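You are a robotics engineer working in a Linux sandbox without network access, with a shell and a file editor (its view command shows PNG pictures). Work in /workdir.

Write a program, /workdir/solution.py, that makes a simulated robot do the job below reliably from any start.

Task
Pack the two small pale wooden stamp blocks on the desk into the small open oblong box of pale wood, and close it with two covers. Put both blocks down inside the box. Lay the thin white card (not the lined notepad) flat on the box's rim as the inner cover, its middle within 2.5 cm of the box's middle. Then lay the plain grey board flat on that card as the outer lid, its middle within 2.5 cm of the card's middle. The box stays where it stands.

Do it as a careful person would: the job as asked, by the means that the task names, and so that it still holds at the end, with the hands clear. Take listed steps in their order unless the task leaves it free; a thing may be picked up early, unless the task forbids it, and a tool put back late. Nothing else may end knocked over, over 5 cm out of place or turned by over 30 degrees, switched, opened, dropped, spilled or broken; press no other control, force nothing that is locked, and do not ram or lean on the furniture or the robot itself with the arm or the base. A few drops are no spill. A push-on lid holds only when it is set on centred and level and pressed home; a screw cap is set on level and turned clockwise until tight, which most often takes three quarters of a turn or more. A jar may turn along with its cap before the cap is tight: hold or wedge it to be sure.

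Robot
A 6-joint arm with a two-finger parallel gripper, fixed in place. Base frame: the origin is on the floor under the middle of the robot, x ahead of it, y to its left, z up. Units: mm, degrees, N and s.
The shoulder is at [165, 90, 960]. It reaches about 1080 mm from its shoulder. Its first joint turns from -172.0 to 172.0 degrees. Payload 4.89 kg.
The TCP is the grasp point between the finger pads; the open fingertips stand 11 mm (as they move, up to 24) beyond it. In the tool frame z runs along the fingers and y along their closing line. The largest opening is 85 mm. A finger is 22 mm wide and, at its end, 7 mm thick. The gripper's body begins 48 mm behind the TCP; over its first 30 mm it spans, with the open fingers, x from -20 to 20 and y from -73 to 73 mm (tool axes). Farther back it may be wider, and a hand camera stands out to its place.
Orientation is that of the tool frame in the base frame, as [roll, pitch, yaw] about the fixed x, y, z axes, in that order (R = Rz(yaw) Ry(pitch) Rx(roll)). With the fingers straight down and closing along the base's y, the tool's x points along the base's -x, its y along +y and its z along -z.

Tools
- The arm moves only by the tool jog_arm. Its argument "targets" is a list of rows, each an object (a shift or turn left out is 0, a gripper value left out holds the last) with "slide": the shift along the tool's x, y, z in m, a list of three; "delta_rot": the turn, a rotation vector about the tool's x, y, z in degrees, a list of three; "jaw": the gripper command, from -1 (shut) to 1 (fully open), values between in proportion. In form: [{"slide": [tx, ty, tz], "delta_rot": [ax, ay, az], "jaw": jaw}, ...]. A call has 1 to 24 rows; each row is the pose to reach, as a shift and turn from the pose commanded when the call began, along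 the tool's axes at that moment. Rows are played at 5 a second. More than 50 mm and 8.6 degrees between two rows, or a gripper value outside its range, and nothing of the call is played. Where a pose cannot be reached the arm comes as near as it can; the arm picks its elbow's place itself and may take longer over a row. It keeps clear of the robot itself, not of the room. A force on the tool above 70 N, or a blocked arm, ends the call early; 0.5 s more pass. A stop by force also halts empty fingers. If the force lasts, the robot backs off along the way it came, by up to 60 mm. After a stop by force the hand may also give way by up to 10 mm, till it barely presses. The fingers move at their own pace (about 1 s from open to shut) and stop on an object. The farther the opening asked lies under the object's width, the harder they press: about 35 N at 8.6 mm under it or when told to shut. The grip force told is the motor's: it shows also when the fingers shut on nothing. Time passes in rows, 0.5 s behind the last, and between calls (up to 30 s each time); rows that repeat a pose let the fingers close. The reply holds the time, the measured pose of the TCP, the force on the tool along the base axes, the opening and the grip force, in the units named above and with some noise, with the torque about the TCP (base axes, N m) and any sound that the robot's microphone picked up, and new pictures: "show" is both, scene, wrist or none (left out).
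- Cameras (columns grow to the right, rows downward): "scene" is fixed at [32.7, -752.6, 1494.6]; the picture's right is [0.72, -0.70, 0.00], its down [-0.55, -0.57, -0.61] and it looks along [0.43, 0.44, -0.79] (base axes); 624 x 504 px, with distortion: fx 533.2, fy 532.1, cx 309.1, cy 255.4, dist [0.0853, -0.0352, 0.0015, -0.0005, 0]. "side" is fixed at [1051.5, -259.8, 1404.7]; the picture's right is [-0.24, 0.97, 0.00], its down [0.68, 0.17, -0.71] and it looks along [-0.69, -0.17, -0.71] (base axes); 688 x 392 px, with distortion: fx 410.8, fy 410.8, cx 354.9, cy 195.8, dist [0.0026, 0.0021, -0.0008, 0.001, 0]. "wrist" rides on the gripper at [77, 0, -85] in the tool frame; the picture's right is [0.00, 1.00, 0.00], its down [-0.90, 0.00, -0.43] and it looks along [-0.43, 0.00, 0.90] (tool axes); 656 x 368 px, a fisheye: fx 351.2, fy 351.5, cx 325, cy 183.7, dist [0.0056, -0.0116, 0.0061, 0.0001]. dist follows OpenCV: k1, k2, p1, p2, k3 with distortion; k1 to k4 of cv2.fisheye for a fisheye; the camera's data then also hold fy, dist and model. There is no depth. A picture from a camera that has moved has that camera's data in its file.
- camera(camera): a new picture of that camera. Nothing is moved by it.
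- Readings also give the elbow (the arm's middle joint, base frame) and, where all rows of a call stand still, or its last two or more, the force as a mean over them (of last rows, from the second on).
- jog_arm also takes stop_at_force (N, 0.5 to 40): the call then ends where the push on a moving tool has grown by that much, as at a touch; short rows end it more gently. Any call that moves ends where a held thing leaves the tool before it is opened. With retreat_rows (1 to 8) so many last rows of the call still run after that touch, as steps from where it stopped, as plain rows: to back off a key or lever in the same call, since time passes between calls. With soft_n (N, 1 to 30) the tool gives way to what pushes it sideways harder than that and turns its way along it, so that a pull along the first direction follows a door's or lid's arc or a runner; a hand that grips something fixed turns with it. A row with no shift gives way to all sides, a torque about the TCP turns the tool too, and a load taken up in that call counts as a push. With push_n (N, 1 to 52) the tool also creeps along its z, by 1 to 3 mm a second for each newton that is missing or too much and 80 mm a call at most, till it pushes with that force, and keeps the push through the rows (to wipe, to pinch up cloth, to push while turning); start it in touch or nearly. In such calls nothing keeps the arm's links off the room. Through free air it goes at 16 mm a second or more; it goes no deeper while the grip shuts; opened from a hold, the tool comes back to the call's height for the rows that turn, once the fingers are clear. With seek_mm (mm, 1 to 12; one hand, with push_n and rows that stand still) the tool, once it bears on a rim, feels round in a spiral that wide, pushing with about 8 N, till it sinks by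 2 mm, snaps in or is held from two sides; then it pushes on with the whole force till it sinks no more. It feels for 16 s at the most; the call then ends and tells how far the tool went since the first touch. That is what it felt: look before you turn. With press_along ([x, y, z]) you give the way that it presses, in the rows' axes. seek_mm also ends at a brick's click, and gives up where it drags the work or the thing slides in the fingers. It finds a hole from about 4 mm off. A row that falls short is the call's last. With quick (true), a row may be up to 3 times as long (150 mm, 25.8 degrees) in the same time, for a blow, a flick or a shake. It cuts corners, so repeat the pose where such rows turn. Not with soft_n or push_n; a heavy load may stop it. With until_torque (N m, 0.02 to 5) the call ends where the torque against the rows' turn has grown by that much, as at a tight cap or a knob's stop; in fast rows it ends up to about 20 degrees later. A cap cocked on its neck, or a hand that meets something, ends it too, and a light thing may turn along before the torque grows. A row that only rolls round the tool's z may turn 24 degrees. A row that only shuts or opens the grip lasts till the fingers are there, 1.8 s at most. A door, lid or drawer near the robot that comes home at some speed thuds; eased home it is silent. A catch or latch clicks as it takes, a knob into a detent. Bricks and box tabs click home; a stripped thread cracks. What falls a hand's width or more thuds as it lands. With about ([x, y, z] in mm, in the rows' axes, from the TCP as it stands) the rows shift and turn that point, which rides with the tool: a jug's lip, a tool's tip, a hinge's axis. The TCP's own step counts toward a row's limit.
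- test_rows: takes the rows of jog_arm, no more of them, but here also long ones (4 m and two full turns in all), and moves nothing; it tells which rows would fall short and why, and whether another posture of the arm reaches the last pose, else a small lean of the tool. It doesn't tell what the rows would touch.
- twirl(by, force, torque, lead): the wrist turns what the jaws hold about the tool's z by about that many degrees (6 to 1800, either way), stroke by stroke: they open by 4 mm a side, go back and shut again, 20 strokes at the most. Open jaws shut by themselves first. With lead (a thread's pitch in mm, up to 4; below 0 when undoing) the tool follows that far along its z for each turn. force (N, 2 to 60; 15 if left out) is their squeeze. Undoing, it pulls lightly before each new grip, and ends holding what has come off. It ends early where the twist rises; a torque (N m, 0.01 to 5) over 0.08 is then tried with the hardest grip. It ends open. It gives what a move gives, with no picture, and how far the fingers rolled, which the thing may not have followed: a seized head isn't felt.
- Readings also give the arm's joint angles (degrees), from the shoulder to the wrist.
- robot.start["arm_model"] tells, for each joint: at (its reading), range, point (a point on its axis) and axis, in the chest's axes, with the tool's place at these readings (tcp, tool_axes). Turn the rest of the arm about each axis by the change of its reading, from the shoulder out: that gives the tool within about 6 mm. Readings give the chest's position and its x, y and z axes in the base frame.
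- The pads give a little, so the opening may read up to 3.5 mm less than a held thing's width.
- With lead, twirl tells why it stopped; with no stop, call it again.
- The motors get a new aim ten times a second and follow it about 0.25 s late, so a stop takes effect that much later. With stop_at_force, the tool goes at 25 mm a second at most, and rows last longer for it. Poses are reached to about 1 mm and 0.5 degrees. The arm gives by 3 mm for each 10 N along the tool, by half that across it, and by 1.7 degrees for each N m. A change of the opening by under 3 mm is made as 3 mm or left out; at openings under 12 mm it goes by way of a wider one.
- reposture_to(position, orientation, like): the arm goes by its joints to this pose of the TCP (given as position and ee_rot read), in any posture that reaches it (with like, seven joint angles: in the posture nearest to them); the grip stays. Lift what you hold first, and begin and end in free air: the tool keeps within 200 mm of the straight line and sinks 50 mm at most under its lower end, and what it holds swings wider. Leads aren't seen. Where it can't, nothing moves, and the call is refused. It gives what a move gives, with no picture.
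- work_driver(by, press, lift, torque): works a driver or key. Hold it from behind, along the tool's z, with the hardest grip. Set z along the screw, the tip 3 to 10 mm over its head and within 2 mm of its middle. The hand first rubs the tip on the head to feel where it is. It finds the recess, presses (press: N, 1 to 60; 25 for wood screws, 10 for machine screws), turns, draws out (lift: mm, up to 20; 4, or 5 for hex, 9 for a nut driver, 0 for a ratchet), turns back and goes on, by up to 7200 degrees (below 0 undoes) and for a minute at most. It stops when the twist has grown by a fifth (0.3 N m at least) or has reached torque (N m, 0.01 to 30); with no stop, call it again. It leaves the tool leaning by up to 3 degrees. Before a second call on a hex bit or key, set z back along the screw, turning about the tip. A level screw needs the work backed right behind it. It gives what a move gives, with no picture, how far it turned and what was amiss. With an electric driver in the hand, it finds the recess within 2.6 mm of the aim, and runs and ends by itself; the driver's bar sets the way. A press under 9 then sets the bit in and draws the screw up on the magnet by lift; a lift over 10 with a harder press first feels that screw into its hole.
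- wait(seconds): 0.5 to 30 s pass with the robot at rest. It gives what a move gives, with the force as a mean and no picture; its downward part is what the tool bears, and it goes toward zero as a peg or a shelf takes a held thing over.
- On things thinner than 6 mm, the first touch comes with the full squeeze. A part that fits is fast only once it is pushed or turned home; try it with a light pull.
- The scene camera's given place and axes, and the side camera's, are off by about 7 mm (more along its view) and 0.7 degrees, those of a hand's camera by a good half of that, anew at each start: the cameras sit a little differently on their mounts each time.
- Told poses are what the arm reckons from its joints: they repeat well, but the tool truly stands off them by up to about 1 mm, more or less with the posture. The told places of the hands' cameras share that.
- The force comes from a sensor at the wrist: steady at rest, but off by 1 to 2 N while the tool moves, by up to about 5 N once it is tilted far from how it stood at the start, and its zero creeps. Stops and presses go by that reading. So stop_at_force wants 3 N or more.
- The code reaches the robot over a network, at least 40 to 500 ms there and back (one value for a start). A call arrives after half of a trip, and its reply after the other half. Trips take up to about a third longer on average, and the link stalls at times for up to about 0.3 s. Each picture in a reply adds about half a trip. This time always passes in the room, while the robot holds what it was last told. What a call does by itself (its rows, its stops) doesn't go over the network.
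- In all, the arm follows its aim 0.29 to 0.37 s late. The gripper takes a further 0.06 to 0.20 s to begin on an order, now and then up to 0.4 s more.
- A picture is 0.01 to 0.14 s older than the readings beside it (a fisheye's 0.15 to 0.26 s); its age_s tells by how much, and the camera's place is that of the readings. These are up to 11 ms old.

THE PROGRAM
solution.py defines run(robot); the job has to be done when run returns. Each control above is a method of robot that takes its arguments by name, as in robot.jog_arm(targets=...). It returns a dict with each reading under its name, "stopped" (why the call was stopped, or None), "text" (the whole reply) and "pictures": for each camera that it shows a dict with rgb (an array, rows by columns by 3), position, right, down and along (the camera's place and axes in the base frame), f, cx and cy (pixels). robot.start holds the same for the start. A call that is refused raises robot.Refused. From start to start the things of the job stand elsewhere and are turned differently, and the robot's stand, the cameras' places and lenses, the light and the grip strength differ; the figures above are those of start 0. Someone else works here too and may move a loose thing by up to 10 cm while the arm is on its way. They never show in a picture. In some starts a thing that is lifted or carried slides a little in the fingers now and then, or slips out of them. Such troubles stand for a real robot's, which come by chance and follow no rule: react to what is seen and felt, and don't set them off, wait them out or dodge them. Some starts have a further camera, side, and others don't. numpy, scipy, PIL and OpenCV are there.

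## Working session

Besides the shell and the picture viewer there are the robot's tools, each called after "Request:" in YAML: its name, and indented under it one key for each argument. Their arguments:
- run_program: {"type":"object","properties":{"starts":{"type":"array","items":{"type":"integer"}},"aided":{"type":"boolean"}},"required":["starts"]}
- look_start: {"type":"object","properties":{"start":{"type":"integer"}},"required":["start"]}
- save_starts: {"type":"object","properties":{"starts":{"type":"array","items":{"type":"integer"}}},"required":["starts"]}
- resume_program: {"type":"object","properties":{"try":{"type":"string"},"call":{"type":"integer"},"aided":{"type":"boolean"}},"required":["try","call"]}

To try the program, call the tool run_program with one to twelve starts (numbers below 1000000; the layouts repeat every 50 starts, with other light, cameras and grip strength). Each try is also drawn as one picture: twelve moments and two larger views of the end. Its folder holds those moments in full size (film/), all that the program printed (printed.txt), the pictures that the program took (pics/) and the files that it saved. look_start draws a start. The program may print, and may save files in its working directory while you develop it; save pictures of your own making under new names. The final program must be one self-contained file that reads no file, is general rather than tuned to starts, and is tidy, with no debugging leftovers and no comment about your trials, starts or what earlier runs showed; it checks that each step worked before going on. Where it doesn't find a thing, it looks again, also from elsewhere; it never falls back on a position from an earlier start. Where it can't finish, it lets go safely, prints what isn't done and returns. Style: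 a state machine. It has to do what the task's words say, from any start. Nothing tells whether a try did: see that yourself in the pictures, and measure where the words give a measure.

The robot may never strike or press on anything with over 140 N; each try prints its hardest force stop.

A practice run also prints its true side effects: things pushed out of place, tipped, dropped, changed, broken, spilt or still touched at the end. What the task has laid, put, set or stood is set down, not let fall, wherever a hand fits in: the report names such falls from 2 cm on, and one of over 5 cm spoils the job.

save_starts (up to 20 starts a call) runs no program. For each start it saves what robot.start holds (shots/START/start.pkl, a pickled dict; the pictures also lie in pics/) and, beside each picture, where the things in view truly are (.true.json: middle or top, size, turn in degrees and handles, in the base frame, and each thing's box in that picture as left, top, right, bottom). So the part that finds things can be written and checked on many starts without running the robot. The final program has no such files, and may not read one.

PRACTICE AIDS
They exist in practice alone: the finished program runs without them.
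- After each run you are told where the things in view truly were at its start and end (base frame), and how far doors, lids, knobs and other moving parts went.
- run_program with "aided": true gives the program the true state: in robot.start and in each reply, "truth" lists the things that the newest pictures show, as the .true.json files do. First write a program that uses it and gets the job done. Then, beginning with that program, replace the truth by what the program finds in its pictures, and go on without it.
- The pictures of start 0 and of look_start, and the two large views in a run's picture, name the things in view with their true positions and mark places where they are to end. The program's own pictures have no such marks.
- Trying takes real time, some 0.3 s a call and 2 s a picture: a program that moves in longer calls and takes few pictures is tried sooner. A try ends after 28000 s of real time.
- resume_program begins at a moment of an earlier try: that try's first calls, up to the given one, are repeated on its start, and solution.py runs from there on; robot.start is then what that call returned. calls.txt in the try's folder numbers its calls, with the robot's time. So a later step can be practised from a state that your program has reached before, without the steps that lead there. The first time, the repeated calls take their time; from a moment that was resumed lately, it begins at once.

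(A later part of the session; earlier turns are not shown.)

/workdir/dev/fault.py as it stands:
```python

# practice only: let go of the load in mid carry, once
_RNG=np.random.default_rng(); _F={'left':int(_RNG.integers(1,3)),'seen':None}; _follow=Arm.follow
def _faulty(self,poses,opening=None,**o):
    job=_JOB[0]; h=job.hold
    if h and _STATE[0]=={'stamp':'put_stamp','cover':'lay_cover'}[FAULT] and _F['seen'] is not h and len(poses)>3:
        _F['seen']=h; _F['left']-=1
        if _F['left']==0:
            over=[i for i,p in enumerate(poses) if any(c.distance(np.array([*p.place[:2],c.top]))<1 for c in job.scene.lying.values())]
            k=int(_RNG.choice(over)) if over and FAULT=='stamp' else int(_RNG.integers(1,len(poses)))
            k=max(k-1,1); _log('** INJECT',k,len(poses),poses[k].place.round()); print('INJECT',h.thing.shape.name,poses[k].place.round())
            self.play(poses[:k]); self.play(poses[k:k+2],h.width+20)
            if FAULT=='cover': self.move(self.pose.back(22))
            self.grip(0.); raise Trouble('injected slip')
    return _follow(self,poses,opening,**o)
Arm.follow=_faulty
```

```bash
cd /workdir && ls && wc -l src/* && cat build.sh
```

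```text
build.sh
dev
mont.py
pics
runs
shots
solution.py
src
start0
tr.py
tr2.py
v
  262 src/a_head.py
  127 src/b_hand.py
  451 src/c_vision.py
  147 src/d_scene.py
  342 src/e_plan.py
   74 src/f_arm.py
  352 src/g_job.py
 1755 total
#!/bin/bash
# build.sh [dev [stamp|cover]]
cd /workdir; cat src/[a-z]_*.py > solution.py; [ "$1" = dev ] && cat dev/hook.py >> solution.py
[ -n "$2" ] && { echo "FAULT='$2'"; cat dev/fault.py; } >> solution.py
python3 -m py_compile solution.py && wc -l solution.py; rm -rf __pycache__
```

```bash
cd /workdir && cat src/a_head.py src/b_hand.py src/c_vision.py
```

```text
"""Pack two stamps into a wooden box and close it with a card and a board.

The hand camera finds the desk, the tall things on it and the things of the job by
their outlines.  The stamps are pinched from above and set down in the box.  Each
cover is slid over the desk's front edge, taken by its faces with a level hand and
laid on the box.  Lengths are in mm and angles in degrees, in the base frame.
"""
from collections import Counter
from dataclasses import dataclass, replace
from enum import Enum, auto
from itertools import islice, product

import cv2
import numpy as np
from scipy.optimize import least_squares
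from scipy.spatial.transform import Rotation

UP = np.array([0.0, 0.0, 1.0])


class Trouble(Exception):
    """A step did not work out; the job looks again and goes on from what it sees."""


# ---------------------------------------------------------------- geometry

def turn(axis, angle):
    axis = np.asarray(axis, float)
    return Rotation.from_rotvec(axis / np.linalg.norm(axis) * angle, degrees=True).as_matrix()


def spins(angles):
    """The matrices that turn level points (x, y) by each of the angles."""
    cos, sin = np.cos(np.radians(angles)), np.sin(np.radians(angles))
    return np.stack([np.stack([cos, -sin], 1), np.stack([sin, cos], 1)], 1)


def heading(angle):
    return np.array([np.cos(np.radians(angle)), np.sin(np.radians(angle)), 0.0])


def bearing(way):
    return float(np.degrees(np.arctan2(way[1], way[0])))


def wrap(angle, period=360.0):
    return (angle + period / 2) % period - period / 2


def ramp(value, low, high):
    return np.clip((value - low) / (high - low), 0.0, 1.0)


def grid(*axes):
    return np.stack(np.meshgrid(*axes, indexing="ij"), -1).reshape(-1, len(axes))


def span(reach, step):
    count = int(reach // step)
    return step * np.arange(-count, count + 1.0)


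@dataclass(frozen=True, eq=False)
class Pose:
    """A place of the TCP; the columns of axes are the tool's x, y and z."""
    place: np.ndarray
    axes: np.ndarray

    def shifted(self, shift):
        return Pose(self.place + shift, self.axes)

    def back(self, distance):
        return self.shifted(-distance * self.axes[:, 2])

    def turned(self, pivot, axis, angle):
        spin = turn(axis, angle)
        return Pose(pivot + spin @ (self.place - pivot), spin @ self.axes)

    def world(self, points):
        return points @ self.axes.T + self.place

    def local(self, points):
        return (points - self.place) @ self.axes

    def way_to(self, other):
        """The shift and the rotation vector that lead to another pose, in the tool's axes."""
        return self.local(other.place), Rotation.from_matrix(self.axes.T @ other.axes).as_rotvec(degrees=True)

    def line_to(self, other, step, twist=6.0):
        """Evenly spaced poses up to another one, at most step mm and twist degrees apart."""
        shift, spin = self.way_to(other)
        count = int(np.ceil(max(np.linalg.norm(shift) / step, np.linalg.norm(spin) / twist, 1)))
        return [Pose(self.world(shift * t), self.axes @ Rotation.from_rotvec(spin * t, degrees=True).as_matrix())
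                for t in np.linspace(0, 1, count + 1)[1:]]

    def through(self, corners, step, twist=6.0):
        return [pose for one, two in zip([self, *corners], corners) for pose in one.line_to(two, step, twist)]


def hand_down(camera_heading, lean=0.0):
    """Tool axes with the fingers down; a positive lean tips the hand toward its camera."""
    x = heading(camera_heading)
    return turn(np.cross(UP, x), lean) @ np.column_stack([x, np.cross(x, UP), -UP])


def hand_level(finger_heading, pitch=0.0):
    """Tool axes with one finger above the other; a positive pitch points them downward."""
    z = heading(finger_heading)
    return turn(np.cross(UP, z), pitch) @ np.column_stack([np.cross(UP, z), UP, z])


@dataclass(frozen=True)
class Shape:
    name: str
    length: float
    width: float
    height: float
    rubber: tuple = None    # the way that a stamp's rubber faces: along, across, up


STAMP = Shape("stamp", 48.0, 34.0, 23.0, (0, 0, -1))
STAMP_ON_SIDE = Shape("stamp", 48.0, 23.0, 34.0, (0, 1, 0))
STAMP_ON_END = Shape("stamp", 34.0, 23.0, 48.0, (0, 1, 0))
STAMP_ON_BACK = Shape("stamp", 48.0, 34.0, 23.0, (0, 0, 1))
BOX = Shape("box", 130.0, 70.0, 50.0)
CARD = Shape("card", 148.0, 105.0, 1.0)
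BOARD = Shape("board", 160.0, 120.0, 4.0)
BOX_WALL, BOX_FLOOR = 4.5, 5.0
DESK_HEIGHT = 735.0     # nominal; the hand feels for the true one
TRIM_WIDTH, TRIM_THICK = 27.0, 15.0     # the wooden strip along the desk's front
SHADE_RADIUS, SHADE_RIM, LAMP_HEIGHT = 83.0, 151.0, 305.0
FOOT_RADIUS, FOOT_HEIGHT = 70.0, 30.0
SORTER_HEIGHT = 410.0
LAMP_BERTH = 7.0


@dataclass(frozen=True)
class Thing:
    """A block that stands level: its middle, the heading of its length, its underside."""
    shape: Shape
    x: float
    y: float
    yaw: float
    foot: float
    score: float = 1.0

    @property
    def top(self):
        return self.foot + self.shape.height

    @property
    def xy(self):
        return np.array([self.x, self.y])

    def point(self, along=0.0, across=0.0, height=0.0):
        return (np.array([self.x, self.y, self.foot + height])
                + along * heading(self.yaw) + across * heading(self.yaw + 90))

    def local(self, points):
        return (points - self.point()) @ turn(UP, self.yaw)

    def lattice(self, count=2, grow=0.0):
        """Points spread evenly over the underside and the top."""
        unit = np.linspace(-1, 1, count)
        local = grid(unit * (self.shape.length / 2 + grow), unit * (self.shape.width / 2 + grow),
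                     [0.0, self.shape.height])
        return local @ turn(UP, self.yaw).T + self.point()

    def distance(self, points):
        half = np.array([self.shape.length, self.shape.width, self.shape.height]) / 2
        return block_distance(np.abs(self.local(points) - half[2] * UP) - half)

    def reach(self, way):
        """How far it extends from its middle in a level direction."""
        return float(((self.lattice() - self.point()) @ way).max())

    def radius(self, way):
        """How far its outline lies from its middle in a level direction."""
        return 0.5 / np.abs(self.local(self.point() + way)[:2] / [self.shape.length, self.shape.width]).max()

    def at(self, point, yaw=None):
        return replace(self, x=point[0], y=point[1], foot=point[2], yaw=self.yaw if yaw is None else yaw)

    def gap_to(self, other):
        return float(np.linalg.norm(self.xy - other.xy))


@dataclass(frozen=True)
class Pit:
    """The box as an obstacle to a hand that works inside it."""
    box: Thing

    def mouth(self):
        return self.box.lattice(grow=-BOX_WALL)[1::2]

    def distance(self, points):
        local = self.box.local(points)
        to_wall = (np.array([BOX.length, BOX.width]) / 2 - BOX_WALL - np.abs(local[..., :2])).min(-1)
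        return block_distance(np.stack([to_wall, local[..., 2] - BOX.height], -1))


def block_distance(beyond):
    """Signed distance to a block, from how far points lie beyond its faces."""
    return np.linalg.norm(np.maximum(beyond, 0), axis=-1) + np.minimum(beyond.max(-1), 0)


@dataclass
class Desk:
    """The desk's top and front edge, and the tall things that stand on it."""
    z: float = DESK_HEIGHT
    edge_y: float = None        # where the front edge crosses x = 0
    yaw: float = 0.0            # heading of the front edge
    sorter_x: float = None      # the file sorter's face that looks at the work
    shade: np.ndarray = None    # the axes of the lamp's shade and foot
    foot: np.ndarray = None

    @property
    def known(self):
        return all(part is not None for part in (self.edge_y, self.sorter_x, self.shade, self.foot))

    @property
    def inward(self):
        return heading(self.yaw - 90)

    def depth(self, points):
        """How far points lie behind the front edge."""
        return (np.asarray(points)[..., :2] - [0.0, self.edge_y]) @ self.inward[:2]

    def point(self, x, depth, height=0.0):
        on_edge = np.array([x, self.edge_y + x * np.tan(np.radians(self.yaw)), self.z + height])
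        return on_edge + depth * self.inward

    def area(self, xs, depths, step):
        """Spots (x, y) spread over a part of the top."""
        return np.array([self.point(x, depth)[:2] for x, depth in grid(np.arange(*xs, step), np.arange(*depths, step))])

    def shade_points(self):
        rings = grid(np.radians([0, 25, 50, 75]), np.radians(np.arange(0, 360, 20)))
        rise, around = rings.T
        unit = np.stack([np.cos(rise) * np.cos(around), np.cos(rise) * np.sin(around), np.sin(rise)], 1)
        return np.array([*self.shade, self.z + SHADE_RIM]) + (SHADE_RADIUS + 3) * unit

    def distance(self, points):
        """Signed distance from points to the desk, the file sorter and the lamp."""
        depth, height = self.depth(points), points[..., 2] - self.z

        def post(axis, radius, low, high):
            out = np.linalg.norm(points[..., :2] - axis, axis=-1) - radius
            return block_distance(np.stack([out, low - height, height - high], -1))

        dome = np.linalg.norm(points - [*self.shade, self.z + SHADE_RIM], axis=-1) - SHADE_RADIUS - LAMP_BERTH
        beside = np.linalg.norm(points[..., :2] - self.shade, axis=-1) - SHADE_RADIUS - LAMP_BERTH
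        under = block_distance(np.stack([beside, SHADE_RIM - LAMP_BERTH - height], -1))
        return np.minimum.reduce([
            block_distance(np.stack([-depth, height], -1)),
            block_distance(np.stack([points[..., 0] - self.sorter_x, 40 - depth, height - SORTER_HEIGHT], -1)) - 12,
            np.where(height < SHADE_RIM, under, dome),
            post(self.shade, 32, SHADE_RIM + 20, LAMP_HEIGHT),
            post(self.foot, FOOT_RADIUS, 0, FOOT_HEIGHT + 5),
            post(self.foot, 50, 0, LAMP_HEIGHT)])


# ---------------------------------------------------------------- the arm and its room

JAW_OPEN = 85.0
FINGER_HALF, FINGER_THICK = 11.5, 14.0
CAMERA = np.array([77.0, 0.0, -85.0])
SHOULDER = np.array([60.0, 0.0, 960.0])     # where the first two joints' axes meet
UPPER_ARM, FOREARM, WRIST_ASIDE, WRIST, TOOL = 425.0, 392.0, 134.0, 100.0, 242.0
JOINT_RANGES = np.array([[-165, 165], [-90, 105], [14, 158], [-55, 260], [-155, 155], [-168, 168]])


def fingertip(opening):
    """How far the fingertips stand beyond the TCP."""
    return np.sqrt(57.5 ** 2 - (opening / 2 - 5.7) ** 2) - 33.0


def finger_spheres(opening, side):
    """One finger's pad and its linkage as rows of (x, y, z, radius) in the tool frame."""
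    face, tip = opening / 2, fingertip(opening)
    pad = [(x, side * (face + out), tip - back, 0.0)
           for back, thick in ((0, 7.0), (6, FINGER_THICK), (16, FINGER_THICK), (26, FINGER_THICK), (36, FINGER_THICK))
           for out in (0.0, thick) for x in (-FINGER_HALF, 0.0, FINGER_HALF)]
    crank = np.arccos((face - 5.7) / 57.5) - np.radians(56.7)
    knuckle = np.array([30.6 + 31.7 * np.cos(crank), -83.5 + 31.7 * np.sin(crank)])
    inner, outer = np.array([face + 10, tip - 45]), np.array([face + 26, tip - 51])
    joints = [inner, (inner + outer) / 2] + [outer + (knuckle - outer) * t for t in (0, 0.33, 0.67, 1)]
    links = [(x, side * y, z, 7.5) for y, z in joints for x in (-8.5, 8.5)]
    return np.array(pad), np.array(links)


def hand_spheres(opening):
    """Fingers, body, camera and cable block as rows of (x, y, z, radius)."""
    body = [(0, -15, -66, 21), (0, 15, -66, 21), (83, 0, -98, 24), (55, 0, -114, 12)]
    body += [(0, 0, z, 40) for z in (-100, -125, -150)]
    body += [(-48, y, z, 9) for y in (-9, 9) for z in (-86, -99, -112)]
    return np.vstack([*finger_spheres(opening, -1), *finger_spheres(opening, 1), body])


def hand_outlines(pose, opening):
    """Clouds of points whose hulls cover the fingers in the hand camera's picture."""
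    star = np.vstack([np.eye(3), -np.eye(3)])
    return [pose.world((part[:, None, :3] + (part[:, None, 3:] + 3.0) * star).reshape(-1, 3))
            for side in (-1, 1) for part in finger_spheres(opening, side)]


def posture(pose, flipped):
    """The six joint angles for a pose and spheres that cover the links, or None out of reach."""
    finger = pose.axes[:, 2]
    wrist = pose.place - TOOL * finger - SHOULDER
    with np.errstate(invalid="ignore", divide="ignore"):
        swing = np.degrees(np.arctan2(wrist[1], wrist[0]) - np.arcsin(WRIST_ASIDE / np.hypot(*wrist[:2])))
        ahead, left = heading(swing), heading(swing + 90)
        bend = np.arccos(finger @ left) * (-1 if flipped else 1)
        link = np.cross(finger, left) / np.sin(bend)
        end = wrist - WRIST * link - WRIST_ASIDE * left
        elbow = np.arccos((end @ end - UPPER_ARM ** 2 - FOREARM ** 2) / (2 * UPPER_ARM * FOREARM))
        rise = np.arctan2(FOREARM * np.sin(elbow), UPPER_ARM + FOREARM * np.cos(elbow))
        lift = np.arctan2(end @ ahead, end[2]) - rise
        nod = wrap(np.degrees(lift + elbow - np.arctan2(link @ ahead, link[2])) - 14) + 104
        roll = np.arctan2(np.cross(pose.axes[:, 0], link) @ finger, -link @ pose.axes[:, 0])
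        joints = np.array([swing, np.degrees(lift), np.degrees(elbow), nod, np.degrees(bend), np.degrees(roll)])
        if not (np.isfinite(joints).all() and (np.abs(np.sin(bend)) > 0.3)):
            return None
    crook = UPPER_ARM * (np.sin(lift) * ahead + np.cos(lift) * UP)
    middles = [crook + (end - crook) * t for t in np.linspace(0, 1, 8)]
    middles += [end + WRIST_ASIDE * left * t for t in (0.5, 1)] + [wrist + finger * z for z in (0, 50)]
    return joints, np.column_stack([np.array(middles) + SHOULDER, [65] + [55] * 7 + [62, 62, 62, 45]])


def tool_axes(joints):
    swing, lift, elbow, nod, bend, roll = joints
    left = heading(swing + 90)
    link = turn(left, lift + elbow + 90 - nod) @ UP
    finger = turn(link, -bend) @ left
    x = turn(finger, roll) @ -link
    return np.column_stack([x, np.cross(finger, x), finger])


class Room:
    """What the arm has to keep clear of, with its jaws at some opening and a load in them."""

    def __init__(self, obstacles, opening, load=None, flipped=False):
        self.obstacles, self.flipped = list(obstacles), flipped
        self.most_bend = np.interp(opening, [32, 60], [155, 143])    # open fingers meet the forearm sooner
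        self.spheres = hand_spheres(opening)
        if load is not None:
            self.spheres = np.vstack([self.spheres, np.column_stack([load, np.zeros(len(load))])])

    def clearance(self, *poses):
        """The least gap to any obstacle over the poses; minus infinity where the arm cannot go."""
        least = np.inf
        for pose in poses:
            joints, links = posture(pose, self.flipped) or (None, None)
            if joints is None or (joints < JOINT_RANGES[:, 0]).any() or (joints > JOINT_RANGES[:, 1]).any():
                return -np.inf
            if self.flipped and (links[-2, 0] < SHOULDER[0] + 275 or -joints[4] > self.most_bend):
< truncated lines 358-565 >
...   inner, outer = view.cell(points - normals * reach + up_the_wall), view.cell(points + normals * reach)
        usable = sight.take(inner) & sight.take(outer) & ~under_trim(desk, shape, points)
        inside = view.pale.take(inner)
        on_cane = ramp(inside - view.plain.take(outer), 0.04, 0.16)
        on_pale = ramp(np.hypot(inside - view.pale.take(outer),
                                0.6 * (view.bright.take(inner) - view.bright.take(outer))), 0.025, 0.10)
        ground = view.not_cane.take(outer)
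        step = (on_cane * (1 - ground) + 0.8 * on_pale * ground) * ramp(inside - view.cane, 0.05, 0.14)
        evidence += (step * ramp(view.blue.take(inner) / view.cane_blue, 0.6, 0.9) * usable).sum(-1)
        count += usable.sum(-1)
        spots = middle + (points - middle) * [0.7, 0.7, 0.0]
        cells = view.cell(spots)
        usable = sight.take(cells) & ~under_trim(desk, shape, spots)
        if shape is BOX:
            hollow = np.median(view.bright.take(inner), (1, 2)) - view.bright.take(cells).min((1, 2))
            fits = ramp(hollow, 0.0, 0.15)[:, None, None]
        else:
            lit = (0.7, 1.0) if shape is BOARD else (0.9, 1.25)
            fits = view.not_cane.take(cells) * ramp(view.blue.take(cells) / view.cane_blue, *lit)
        face += (fits * usable).sum(-1)
        face_count += usable.sum(-1)
    shown = count >= 2
    sides = evidence / np.maximum(count, 1)
    mean = (sides * shown).sum(1) / np.maximum(shown.sum(1), 1)
    worth = np.array([0, 0, 1, 1, 1] if glimpse else [0, 0, 0, 0.92, 1])[shown.sum(1)]
    score = (0.75 * mean + 0.25 * np.where(shown, sides, 1).min(1)) * worth
    if shape.rubber and foot > desk.z + 0.5:
        marked = [markings(view, sight, shape, poses, foot) for view, sight in zip(views, sights)]
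        score += 0.3 * np.sort(marked, 0)[-2:].mean(0)
    return score * ramp(face.sum(1) / np.maximum(face_count.sum(1), 1), 0.5, 0.9)


def search(views, desk, shape, spots, foot, screens=(), yaw=0.0, twist=90.0):
    """The best match of a shape at the given spots, turned from yaw by twist at most; None if it is poor."""
    sights = [view.free(screens) for view in views]
    tops = np.column_stack([spots, np.full(len(spots), foot + shape.height)])
    filled, count = np.zeros((2, len(spots)))
    size = (int((1.2 if shape is BOX else 0.6) * shape.width / MAP_STEP),) * 2
    for view, sight in zip(views, sights):
        fill = np.maximum(view.not_cane, view.trim & (shape is CARD)) * (view.blue > 0.7 * view.cane_blue)
        cells = view.cell(tops)
        filled += cv2.blur(fill, size).take(cells) * sight.take(cells)
        count += sight.take(cells)
    spots = spots[filled > (0.25 if shape is BOX else 0.7) * np.maximum(count, 1)]
    if not len(spots):
        return None

    def best(poses, reach, keep):
        scores = np.concatenate([rate(views, sights, desk, shape, part, foot, reach)
                                 for part in np.array_split(poses, len(poses) // 2000 + 1)])
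        order = np.argsort(-scores)[:keep]
        return poses[order], scores[order]

    step = np.degrees(2.5 / shape.length)
    yaws = yaw + span(twist, 5 * step)
    rough, _ = best(np.column_stack([np.repeat(spots, len(yaws), 0), np.tile(yaws, len(spots))]), 5.5, 25)
    nudges = grid(span(3, 1.5), span(3, 1.5), step * np.arange(-2, 3))
    poses, scores = best((rough[:, None] + nudges).reshape(-1, 3), 3.0, 1)
    return Thing(shape, *poses[0], foot, float(scores[0])) if scores[0] > POOR_MATCH else None


def best_of(matches):
    return max(filter(None, matches), key=lambda thing: thing.score, default=None)


def around(thing, reach):
    return thing.xy + grid(span(reach, 5.0), span(reach, 5.0))


def rubber_shown(views, stamp):
    """From 0 to 1, how red the pictures are where the rubber of a tipped stamp would show."""
    shape, normal, reds = stamp.shape, np.array(stamp.shape.rubber, float), []
    unit = grid(*[np.linspace(-0.7, 0.7, 5)] * 3) * (1 - normal) + normal
    for view in views:
        facing = stamp.local(view.place) @ normal > 0.3 * (view.place[2] - stamp.top)
        spots = unit if facing else unit * [1, 1, 0] + [0, 0, 0.9]
        local = (spots + UP) * [shape.length, shape.width, shape.height] / 2 + span(3, 1)[:, None, None] * normal
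        points = local @ turn(UP, stamp.yaw).T + stamp.point()
        if view.sample(view.sight, points).mean() > 0.9:
            reds.append(view.sample(view.red, points).mean(1).max())
    return max(reds, default=0.0)


def search_stamp(views, desk, spots, foot, screens):
    """The best match of a stamp, upright or tipped; the rubber tells which way it lies."""
    spots = spots[desk.depth(spots) > 0]
    upright = search(views, desk, STAMP, spots, foot, screens)
    if upright and rubber_shown(views, replace(upright, shape=STAMP_ON_BACK)) > 0.5:
        return replace(upright, shape=STAMP_ON_BACK)
    if upright and upright.score > SURE_MATCH and foot == desk.z:
        return upright
    matches = [upright] if upright else []
    for shape in (STAMP_ON_SIDE, STAMP_ON_END):
        match = search(views, desk, shape, spots, foot, screens)
        if match:
            match = max(match, moved(match, [0, 0, 180]), key=lambda stamp: rubber_shown(views, stamp))
            doubt = 0.3 * (1 - ramp(rubber_shown(views, match), 0.1, 0.5))
            matches.append(replace(match, score=match.score + 0.05 - doubt))
    return best_of(matches)


def find_packed(view, box):
    """The stamps in the box, best first: their tops are lighter than its shaded inside and bear lettering."""
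    light = np.log(view.rgb[..., 1] + 10)
    plain = cv2.morphologyEx(light, cv2.MORPH_CLOSE, np.ones((7, 7)))
    ink, mouth = cv2.blur(ramp(plain - light, 0.08, 0.3).astype(np.float32), (3, 3)), view.free([Pit(box)])
    corner = np.array([STAMP.length, STAMP.width]) / 2
    poses = grid(span(45, 1.5), span(15, 1.5), np.arange(0.0, 180.0, 5.0))
    reach = np.abs(poses[:, :2]) + np.abs(spins(poses[:, 2])) @ corner
    poses = poses[(reach < np.array([BOX.length, BOX.width]) / 2 - 2).all(1)]

    def on_top(spots):
        local = np.einsum("pij,sj->psi", spins(poses[:, 2]), spots.reshape(-1, 2)) + poses[:, None, :2]
        return box.point(height=BOX_FLOOR + STAMP.height) + local @ turn(UP, box.yaw).T[:2]

    normals = SIDE_NORMALS[:, None]
    sides = normals * corner + normals[..., ::-1] * (corner - 6) * np.linspace(-1, 1, 7)[:, None]
    inner, outer = on_top(sides - 2.0 * normals), on_top(sides + 2.0 * normals)
    usable = mouth.take(view.cell(outer))
    steps = ramp(view.sample(light, inner) - view.sample(light, outer), 0.0, 0.2)
    lettering = view.sample(ink, on_top(grid(span(15, 3), span(4, 2)))).mean(1)
    scores = 0.6 * (steps * usable).sum(1) / np.maximum(usable.sum(1), 14) + 0.4 * ramp(lettering, 0.05, 0.35)
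    found = []
    for _ in range(2):
        best = scores.argmax()
        stamp = Thing(STAMP, 0, 0, 0, 0, float(scores[best]))
        found.append(stamp.at(box.point(*poses[best, :2], BOX_FLOOR), box.yaw + poses[best, 2]))
        scores = np.where(np.abs(poses[:, 0] - poses[best, 0]) < STAMP.width - 4, 0, scores)
    return found


def edge_marks(view, desk, thing, reach, sight):
    """Where the picture shows pieces of a thing's outline: rows of (side, x, y, z, weight)."""
    pieces = 2 if thing.shape.name == "stamp" else 4
    poses = np.array([[thing.x, thing.y, thing.yaw]])
    points, normals = outline(thing.shape, poses, thing.foot, view.place, pieces * 12)
    points, normals = points[0].reshape(4, pieces, 12, 3), normals[0]
    marks = []
    for side, piece in product(range(4), range(pieces)):
        line, normal = points[side, piece], normals[side, 0]
        pixels = view.project(np.array([line[0], line[-1], line[0] + normal]))
        run, off = pixels[1] - pixels[0], pixels[2] - pixels[0]
        pixel = np.linalg.norm(run) / max(abs(run[0] * off[1] - run[1] * off[0]), 1e-6)
        offsets = span(reach + 4 * pixel, pixel / 4)
        band = line + offsets[:, None, None] * normal
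        if pixel > 4 or not sight.take(view.cell(band)).all() or under_trim(desk, thing.shape, line).any():
            continue
        profile = view.sample(view.tint, band).mean(1)
        fall = profile[:-10] - profile[10:]
        if view.not_cane.take(view.cell(band[-1])).mean() > 0.5:
            light = view.sample(view.rgb, band).mean((1, 2))
            fall = np.hypot(fall, 0.5 * (light[:-10] - light[10:]))
        offsets = offsets[5:-5]
        peak = int(np.argmax(np.where(np.abs(offsets) <= reach, fall, -np.inf)))
        if fall[peak] < 8 or fall[peak] < fall[peak - 1:peak + 2].max():
            continue
        near = slice(max(peak - 5, 0), peak + 6)
        weights = np.maximum(fall[near] - 0.6 * fall[peak], 0)
        shift = weights @ offsets[near] / weights.sum()
        marks.append([side, *(line.mean(0) + shift * normal), min(fall[peak] / 25, 1.0) / (0.3 + 0.4 * pixel)])
    return np.array(marks).reshape(-1, 5)


def outline_misses(thing, sides, points):
    """How far points lie outside the named sides of a thing."""
    normals = SIDE_NORMALS[sides.astype(int)]
    half = np.abs(normals) @ [thing.shape.length / 2, thing.shape.width / 2]
    return (thing.local(points)[:, :2] * normals).sum(1) - half


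def moved(thing, change):
    return replace(thing, x=thing.x + change[0], y=thing.y + change[1], yaw=thing.yaw + change[2])


def sharpen(views, desk, thing, screens=()):
    """Fit a roughly known thing to the edges in the pictures."""
    sights = [view.free(screens) for view in views]
    for reach in (4.0, 2.5):
        marks = np.vstack([edge_marks(view, desk, thing, reach, sight) for view, sight in zip(views, sights)])
        if len(marks) < 4:
            break

        def misses(change):
            fit = outline_misses(moved(thing, change[:3]), marks[:, 0], marks[:, 1:4]) - change[3]
            return np.concatenate([fit * marks[:, 4], change * [0.2, 0.2, 0.2, 1.5]])

        thing = moved(thing, least_squares(misses, np.zeros(4), loss="cauchy").x)
    return thing


def calibrate(views, desk, things, mount):
    """Find the camera's true seat: the one with which all views agree on the things' outlines."""
    marks = []
    for view, (index, thing) in product(views, enumerate(things)):
        taller = [other for other in things if other.top > thing.top]
        match = search([view], desk, thing.shape, around(thing, 25.0), thing.foot, taller, thing.yaw, 6.0)
        if match:
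            found = edge_marks(view, desk, sharpen([view], desk, match, taller), 2.5, view.free(taller))
            marks.append((view, index, found, (found[:, 1:4] - view.place) @ view.axes.T))

    def misses(values):
        for view in views:
            view.seat(values[:6])
        changes = values[6:].reshape(-1, 4)
        parts = [values[:6] / [3.0, 3.0, 6.0, 0.4, 0.4, 0.4], (changes * [0.05, 0.05, 0.05, 1.5]).ravel()]
        for view, index, found, rays in marks:
            rays = rays @ view.axes
            points = view.place + rays * ((found[:, 3] - view.place[2]) / rays[:, 2])[:, None]
            fit = outline_misses(moved(things[index], changes[index]), found[:, 0], points) - changes[index, 3]
            parts.append(fit * found[:, 4])
        return np.concatenate(parts)

    values = least_squares(misses, np.concatenate([mount, np.zeros(4 * len(things))]), loss="soft_l1", f_scale=0.7).x
    return values[:6], [moved(thing, change) for thing, change in zip(things, values[6:].reshape(-1, 4))]


def find_edge(views, z):
    """The desk's front edge as (y at x = 0, heading): cane, then the strip, then the floor."""
    xs, lines = np.arange(100.0, 700.0, 5.0), grid(np.arange(-700.0, -270.0, 3.0), span(10, 1.0))
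    for gap in (5.0, 2.5):
        points = np.dstack(np.broadcast_arrays(xs, lines[:, :1] + (xs - 400) * np.tan(np.radians(lines[:, 1:])), z))
        total, count = np.zeros((2, len(lines)))
        for view in views:
            rim = points - UP * TRIM_THICK * (view.place[1] > points[..., 1:2])
            cells = [view.cell(line + [0, shift, 0]) for line, shift in
                     ((points, -TRIM_WIDTH - gap), (points, gap - TRIM_WIDTH), (rim, -gap), (rim, gap))]
            usable = view.seen.take(cells[0]) & view.seen.take(cells[3])
            cane, strip, _, floor = (view.plain.take(cell) for cell in cells)
            darker = ramp(view.bright.take(cells[2]) - view.bright.take(cells[3]), 0.05, 0.6)
            steps = 0.3 * ramp(strip - cane, 0.0, 0.15) + 0.7 * darker * ramp(floor - view.cane, 0.1, 0.2)
            weights = usable * (1 - view.not_cane.take(cells[0]))
            total += (steps * weights).sum(1)
            count += weights.sum(1)
        scores = total / (count + 15 * len(views))
        top = np.maximum(scores - 0.9 * scores.max(), 0) + 1e-12
        y, yaw = top @ lines / top.sum()
        lines = [y, yaw] + grid(span(8, 0.5), span(1.5, 0.1))
    return (y - 400 * np.tan(np.radians(yaw)), yaw) if scores.max() > 0.2 else None


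def find_lamp_part(views, spots, radius, z):
    """The axis of a round, black part of the lamp whose widest ring lies at height z."""
    ring = np.array([heading(angle) for angle in range(0, 360, 12)])
    blacks = []
    for view in views:
        dark = 1 - ramp(view.rgb[..., 1] / view.cane_green, 0.85, 1.05)
        black = dark * ramp(paleness(view.rgb) - view.cane, 0.15, 0.25)
        blacks.append(cv2.GaussianBlur(black.astype(np.float32), (0, 0), 1.0))
    for gap in (9.0, 3.0):
        middles = np.column_stack([spots, np.full(len(spots), z)])[:, None]
        total, count = np.zeros((2, len(spots)))
        for view, black in zip(views, blacks):
            inner, outer = middles + (radius - gap) * ring, middles + (radius + gap) * ring
            usable = view.sample(view.sight, outer) > 0.99
            inside, outside = view.sample(black, inner), view.sample(black, outer)
            core = view.sample(black, middles + 0.6 * radius * ring)
            total += ((inside * (1 - outside) - (1 - inside) * 0.4 - (1 - core) * 0.2) * usable).sum(1)
            count += usable.sum(1)
        scores = total / np.maximum(count, 15 * len(views))
        axis, score = spots[scores.argmax()], scores.max()
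        spots = axis + grid(span(12, 1.5), span(12, 1.5))
    return axis if score > 0.1 else None


def find_sorter(views, desk, covers):
    """The x at which the flat desk ends toward the file sorter."""
    xs = np.arange(-190.0, 400.0, 2.0)
    points = np.array([[desk.point(x, depth) for depth in range(100, 270, 4)] for x in xs])
    flat, count = np.zeros((2, len(xs)))
    for view in views:
        cells = view.cell(points)
        bare = (view.not_cane < 0.5) | ~view.free(covers)
        flat += (bare & view.seen).take(cells).sum(1)
        count += view.seen.take(cells).sum(1)
    votes = np.where(count > 10, flat / np.maximum(count, 1) - 0.5, -0.5)
    return float(xs[np.argmin(np.cumsum(votes))]) + 6.0
```

```bash
cd /workdir && cat src/d_scene.py
```

```text
class Scene:
    """What is known of the desk and of the things of the job."""

    def __init__(self):
        self.desk = Desk()
        self.mount = np.zeros(6)    # the hand camera's true seat
        self.box = None
        self.lying, self.laid = {}, {}      # the covers on the desk and on the box, by shape
        self.loose, self.packed = [], []    # the stamps on the desk and in the box
        self.phantoms = []          # where a stamp was sought from close by in vain

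    def things(self, *but):
        known = [self.box, *self.lying.values(), *self.laid.values(), *self.loose, *self.packed]
        return [thing for thing in known if thing is not None and thing not in but]

    def support(self, shape):
        return self.laid[CARD] if shape is BOARD else self.box

    def prepare(self, views):
        for view in views:
            view.seat(self.mount)
            view.lay_flat(self.desk)
        return views

    def read_edge(self, views):
        edge = find_edge(views, self.desk.z)
        if edge is None:
            raise Trouble("the desk's front edge is not to be seen")
        self.desk.edge_y, self.desk.yaw = edge

    def read_desk(self, views):
        """Find the camera's seat, the desk's edge and the tall things from the overview."""
        desk = self.desk
        self.read_edge(self.prepare(views)[:2])
        large = self.pick_out(self.prepare(views[:1]), [BOX, CARD, BOARD])
        self.mount, large = calibrate(views, desk, list(large.values()), self.mount)
        self.read_edge(self.prepare(views))
        shade = find_lamp_part(views, desk.area((250, 950), (100, 500), 8), SHADE_RADIUS, desk.z + SHADE_RIM)
        if shade is None:
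            raise Trouble("the lamp is not to be seen")
        desk.shade = shade
        around = shade + grid(span(130, 8), span(130, 8))
        foot = find_lamp_part(self.prepare(views), around, FOOT_RADIUS, desk.z + FOOT_HEIGHT / 2)
        desk.foot = shade if foot is None else foot
        desk.sorter_x = find_sorter(views, desk, large)

    def pick_out(self, views, shapes, screens=()):
        """Large things anywhere on the desk, by shape; the best match is taken first."""
        spots, found = self.desk.area((-100, 950), (0, 330), 6), {}
        matches = [search(views, self.desk, shape, spots, self.desk.z, screens) for shape in shapes]
        for match in sorted(filter(None, matches), key=lambda thing: -thing.score):
            if any(match.gap_to(other) < 70 for other in found.values()):
                match = search(views, self.desk, match.shape, spots, self.desk.z, [*screens, *found.values()])
            if match:
                found[match.shape] = match
        return found

    def seek_stamp(self, views, spots, screens):
        """The best match of a stamp on the desk or, failing a sure one, on a cover that lies there."""
        matches = [search_stamp(views, self.desk, spots, self.desk.z, screens)]
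        if not matches[0] or matches[0].score < SURE_MATCH:
            for cover in self.lying.values():
                near = spots[cover.distance(np.insert(spots, 2, cover.top, 1)) < 20]
                rough = search_stamp(views, self.desk, near, cover.top, screens)
                matches.append(rough and search_stamp(views, self.desk, around(rough, 20.0), cover.top, screens))
        return best_of(matches)

    def read_stamps(self, views, screens):
        """The likeliest places of the stamps that are not in the box yet; the one farther from the lamp first."""
        spots, found = self.desk.area((self.desk.sorter_x + 15, 950), (0, 380), 5), []
        for _ in range(2 - len(self.packed)):
            matches = (self.seek_stamp(views, spots, [*screens, *found, *more]) for more in (self.phantoms, []))
            found += islice(filter(None, matches), 1)
            for stamp in found:
                spots = spots[np.linalg.norm(spots - stamp.xy, axis=1) > STAMP.width]
        return sorted(found, key=lambda stamp: (stamp.score < GOOD_MATCH, -np.linalg.norm(stamp.xy - self.desk.shade)))

    def read_things(self, views):
        """Find afresh what lies on the desk and on the box."""
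        self.laid = self.read_laid(views) if len(self.packed) == 2 else {}
        wanted = [shape for shape in (CARD, BOARD) if shape not in self.laid] + [BOX] * (not self.laid)
        found = self.pick_out(views, wanted, [self.box, *self.laid.values()] if self.laid else [])
        found = {shape: sharpen(views, self.desk, thing) for shape, thing in found.items()}
        if not self.laid:
            if BOX not in found:
                raise Trouble("the box is not to be seen")
            self.box = found.pop(BOX)
        self.lying = found
        self.loose = self.read_stamps(views, [self.box])

    def read_laid(self, views):
        """The covers that lie on the box; the board hides most of the card."""
        spots = self.box.xy + grid(span(70, 5), span(70, 5))
        board = search(views, self.desk, BOARD, spots, self.box.top + CARD.height)
        if board and board.score > GOOD_MATCH and CARD in self.laid:
            return {CARD: self.laid[CARD], BOARD: board}
        card = search(views, self.desk, CARD, spots, self.box.top)
        return {CARD: card} if card and card.score > GOOD_MATCH else {}

    def read_packed(self, views):
        """The stamps that show in the box."""
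        self.packed = [stamp for stamp in find_packed(views[0], self.box) if stamp.score > 0.6]
        return self.packed

    def screens(self, thing):
        """What may hide a thing, or be taken for it."""
        return [other for other in self.things(thing, *self.packed) if other.top > thing.top - 1 or other in self.loose]

    def confirm(self, view, thing):
        """Whether a close view, which shows only a part of a thing, has it still in its place."""
        poses = [thing.x, thing.y, thing.yaw] + grid(span(4, 2), span(4, 2), span(2, 1))
        sight = self.prepare([view])[0].free(self.screens(thing))
        return rate([view], [sight], self.desk, thing.shape, poses, thing.foot, 3.5, True).max() > GOOD_MATCH

    def recognise(self, views, thing):
        """Find a known thing again, near its last place, and note where it is now."""
        screens, spots = self.screens(thing), around(thing, 110.0)
        if thing in self.loose:
            match = self.seek_stamp(views, spots, screens)
        else:
            match = search(views, self.desk, thing.shape, spots, thing.foot, screens, thing.yaw)
        if not match or match.score < FAIR_MATCH:
            return None
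        match = sharpen(views, self.desk, match, screens)
        self.update(thing, match)
        return match

    def update(self, old, new):
        if self.box is old:
            self.box = new
        self.loose = [new if stamp is old else stamp for stamp in self.loose]
        for covers in (self.lying, self.laid):
            if covers.get(old.shape) is old:
                covers[old.shape] = new

    def set_height(self, z):
        for thing in self.things():
            self.update(thing, replace(thing, foot=thing.foot + z - self.desk.z))
        self.desk.z = z

    def recalibrate(self, views):
        things = self.things()
        self.mount, fitted = calibrate(self.prepare(views), self.desk, things, self.mount)
        for old, new in zip(things, fitted):
            self.update(old, new)
```

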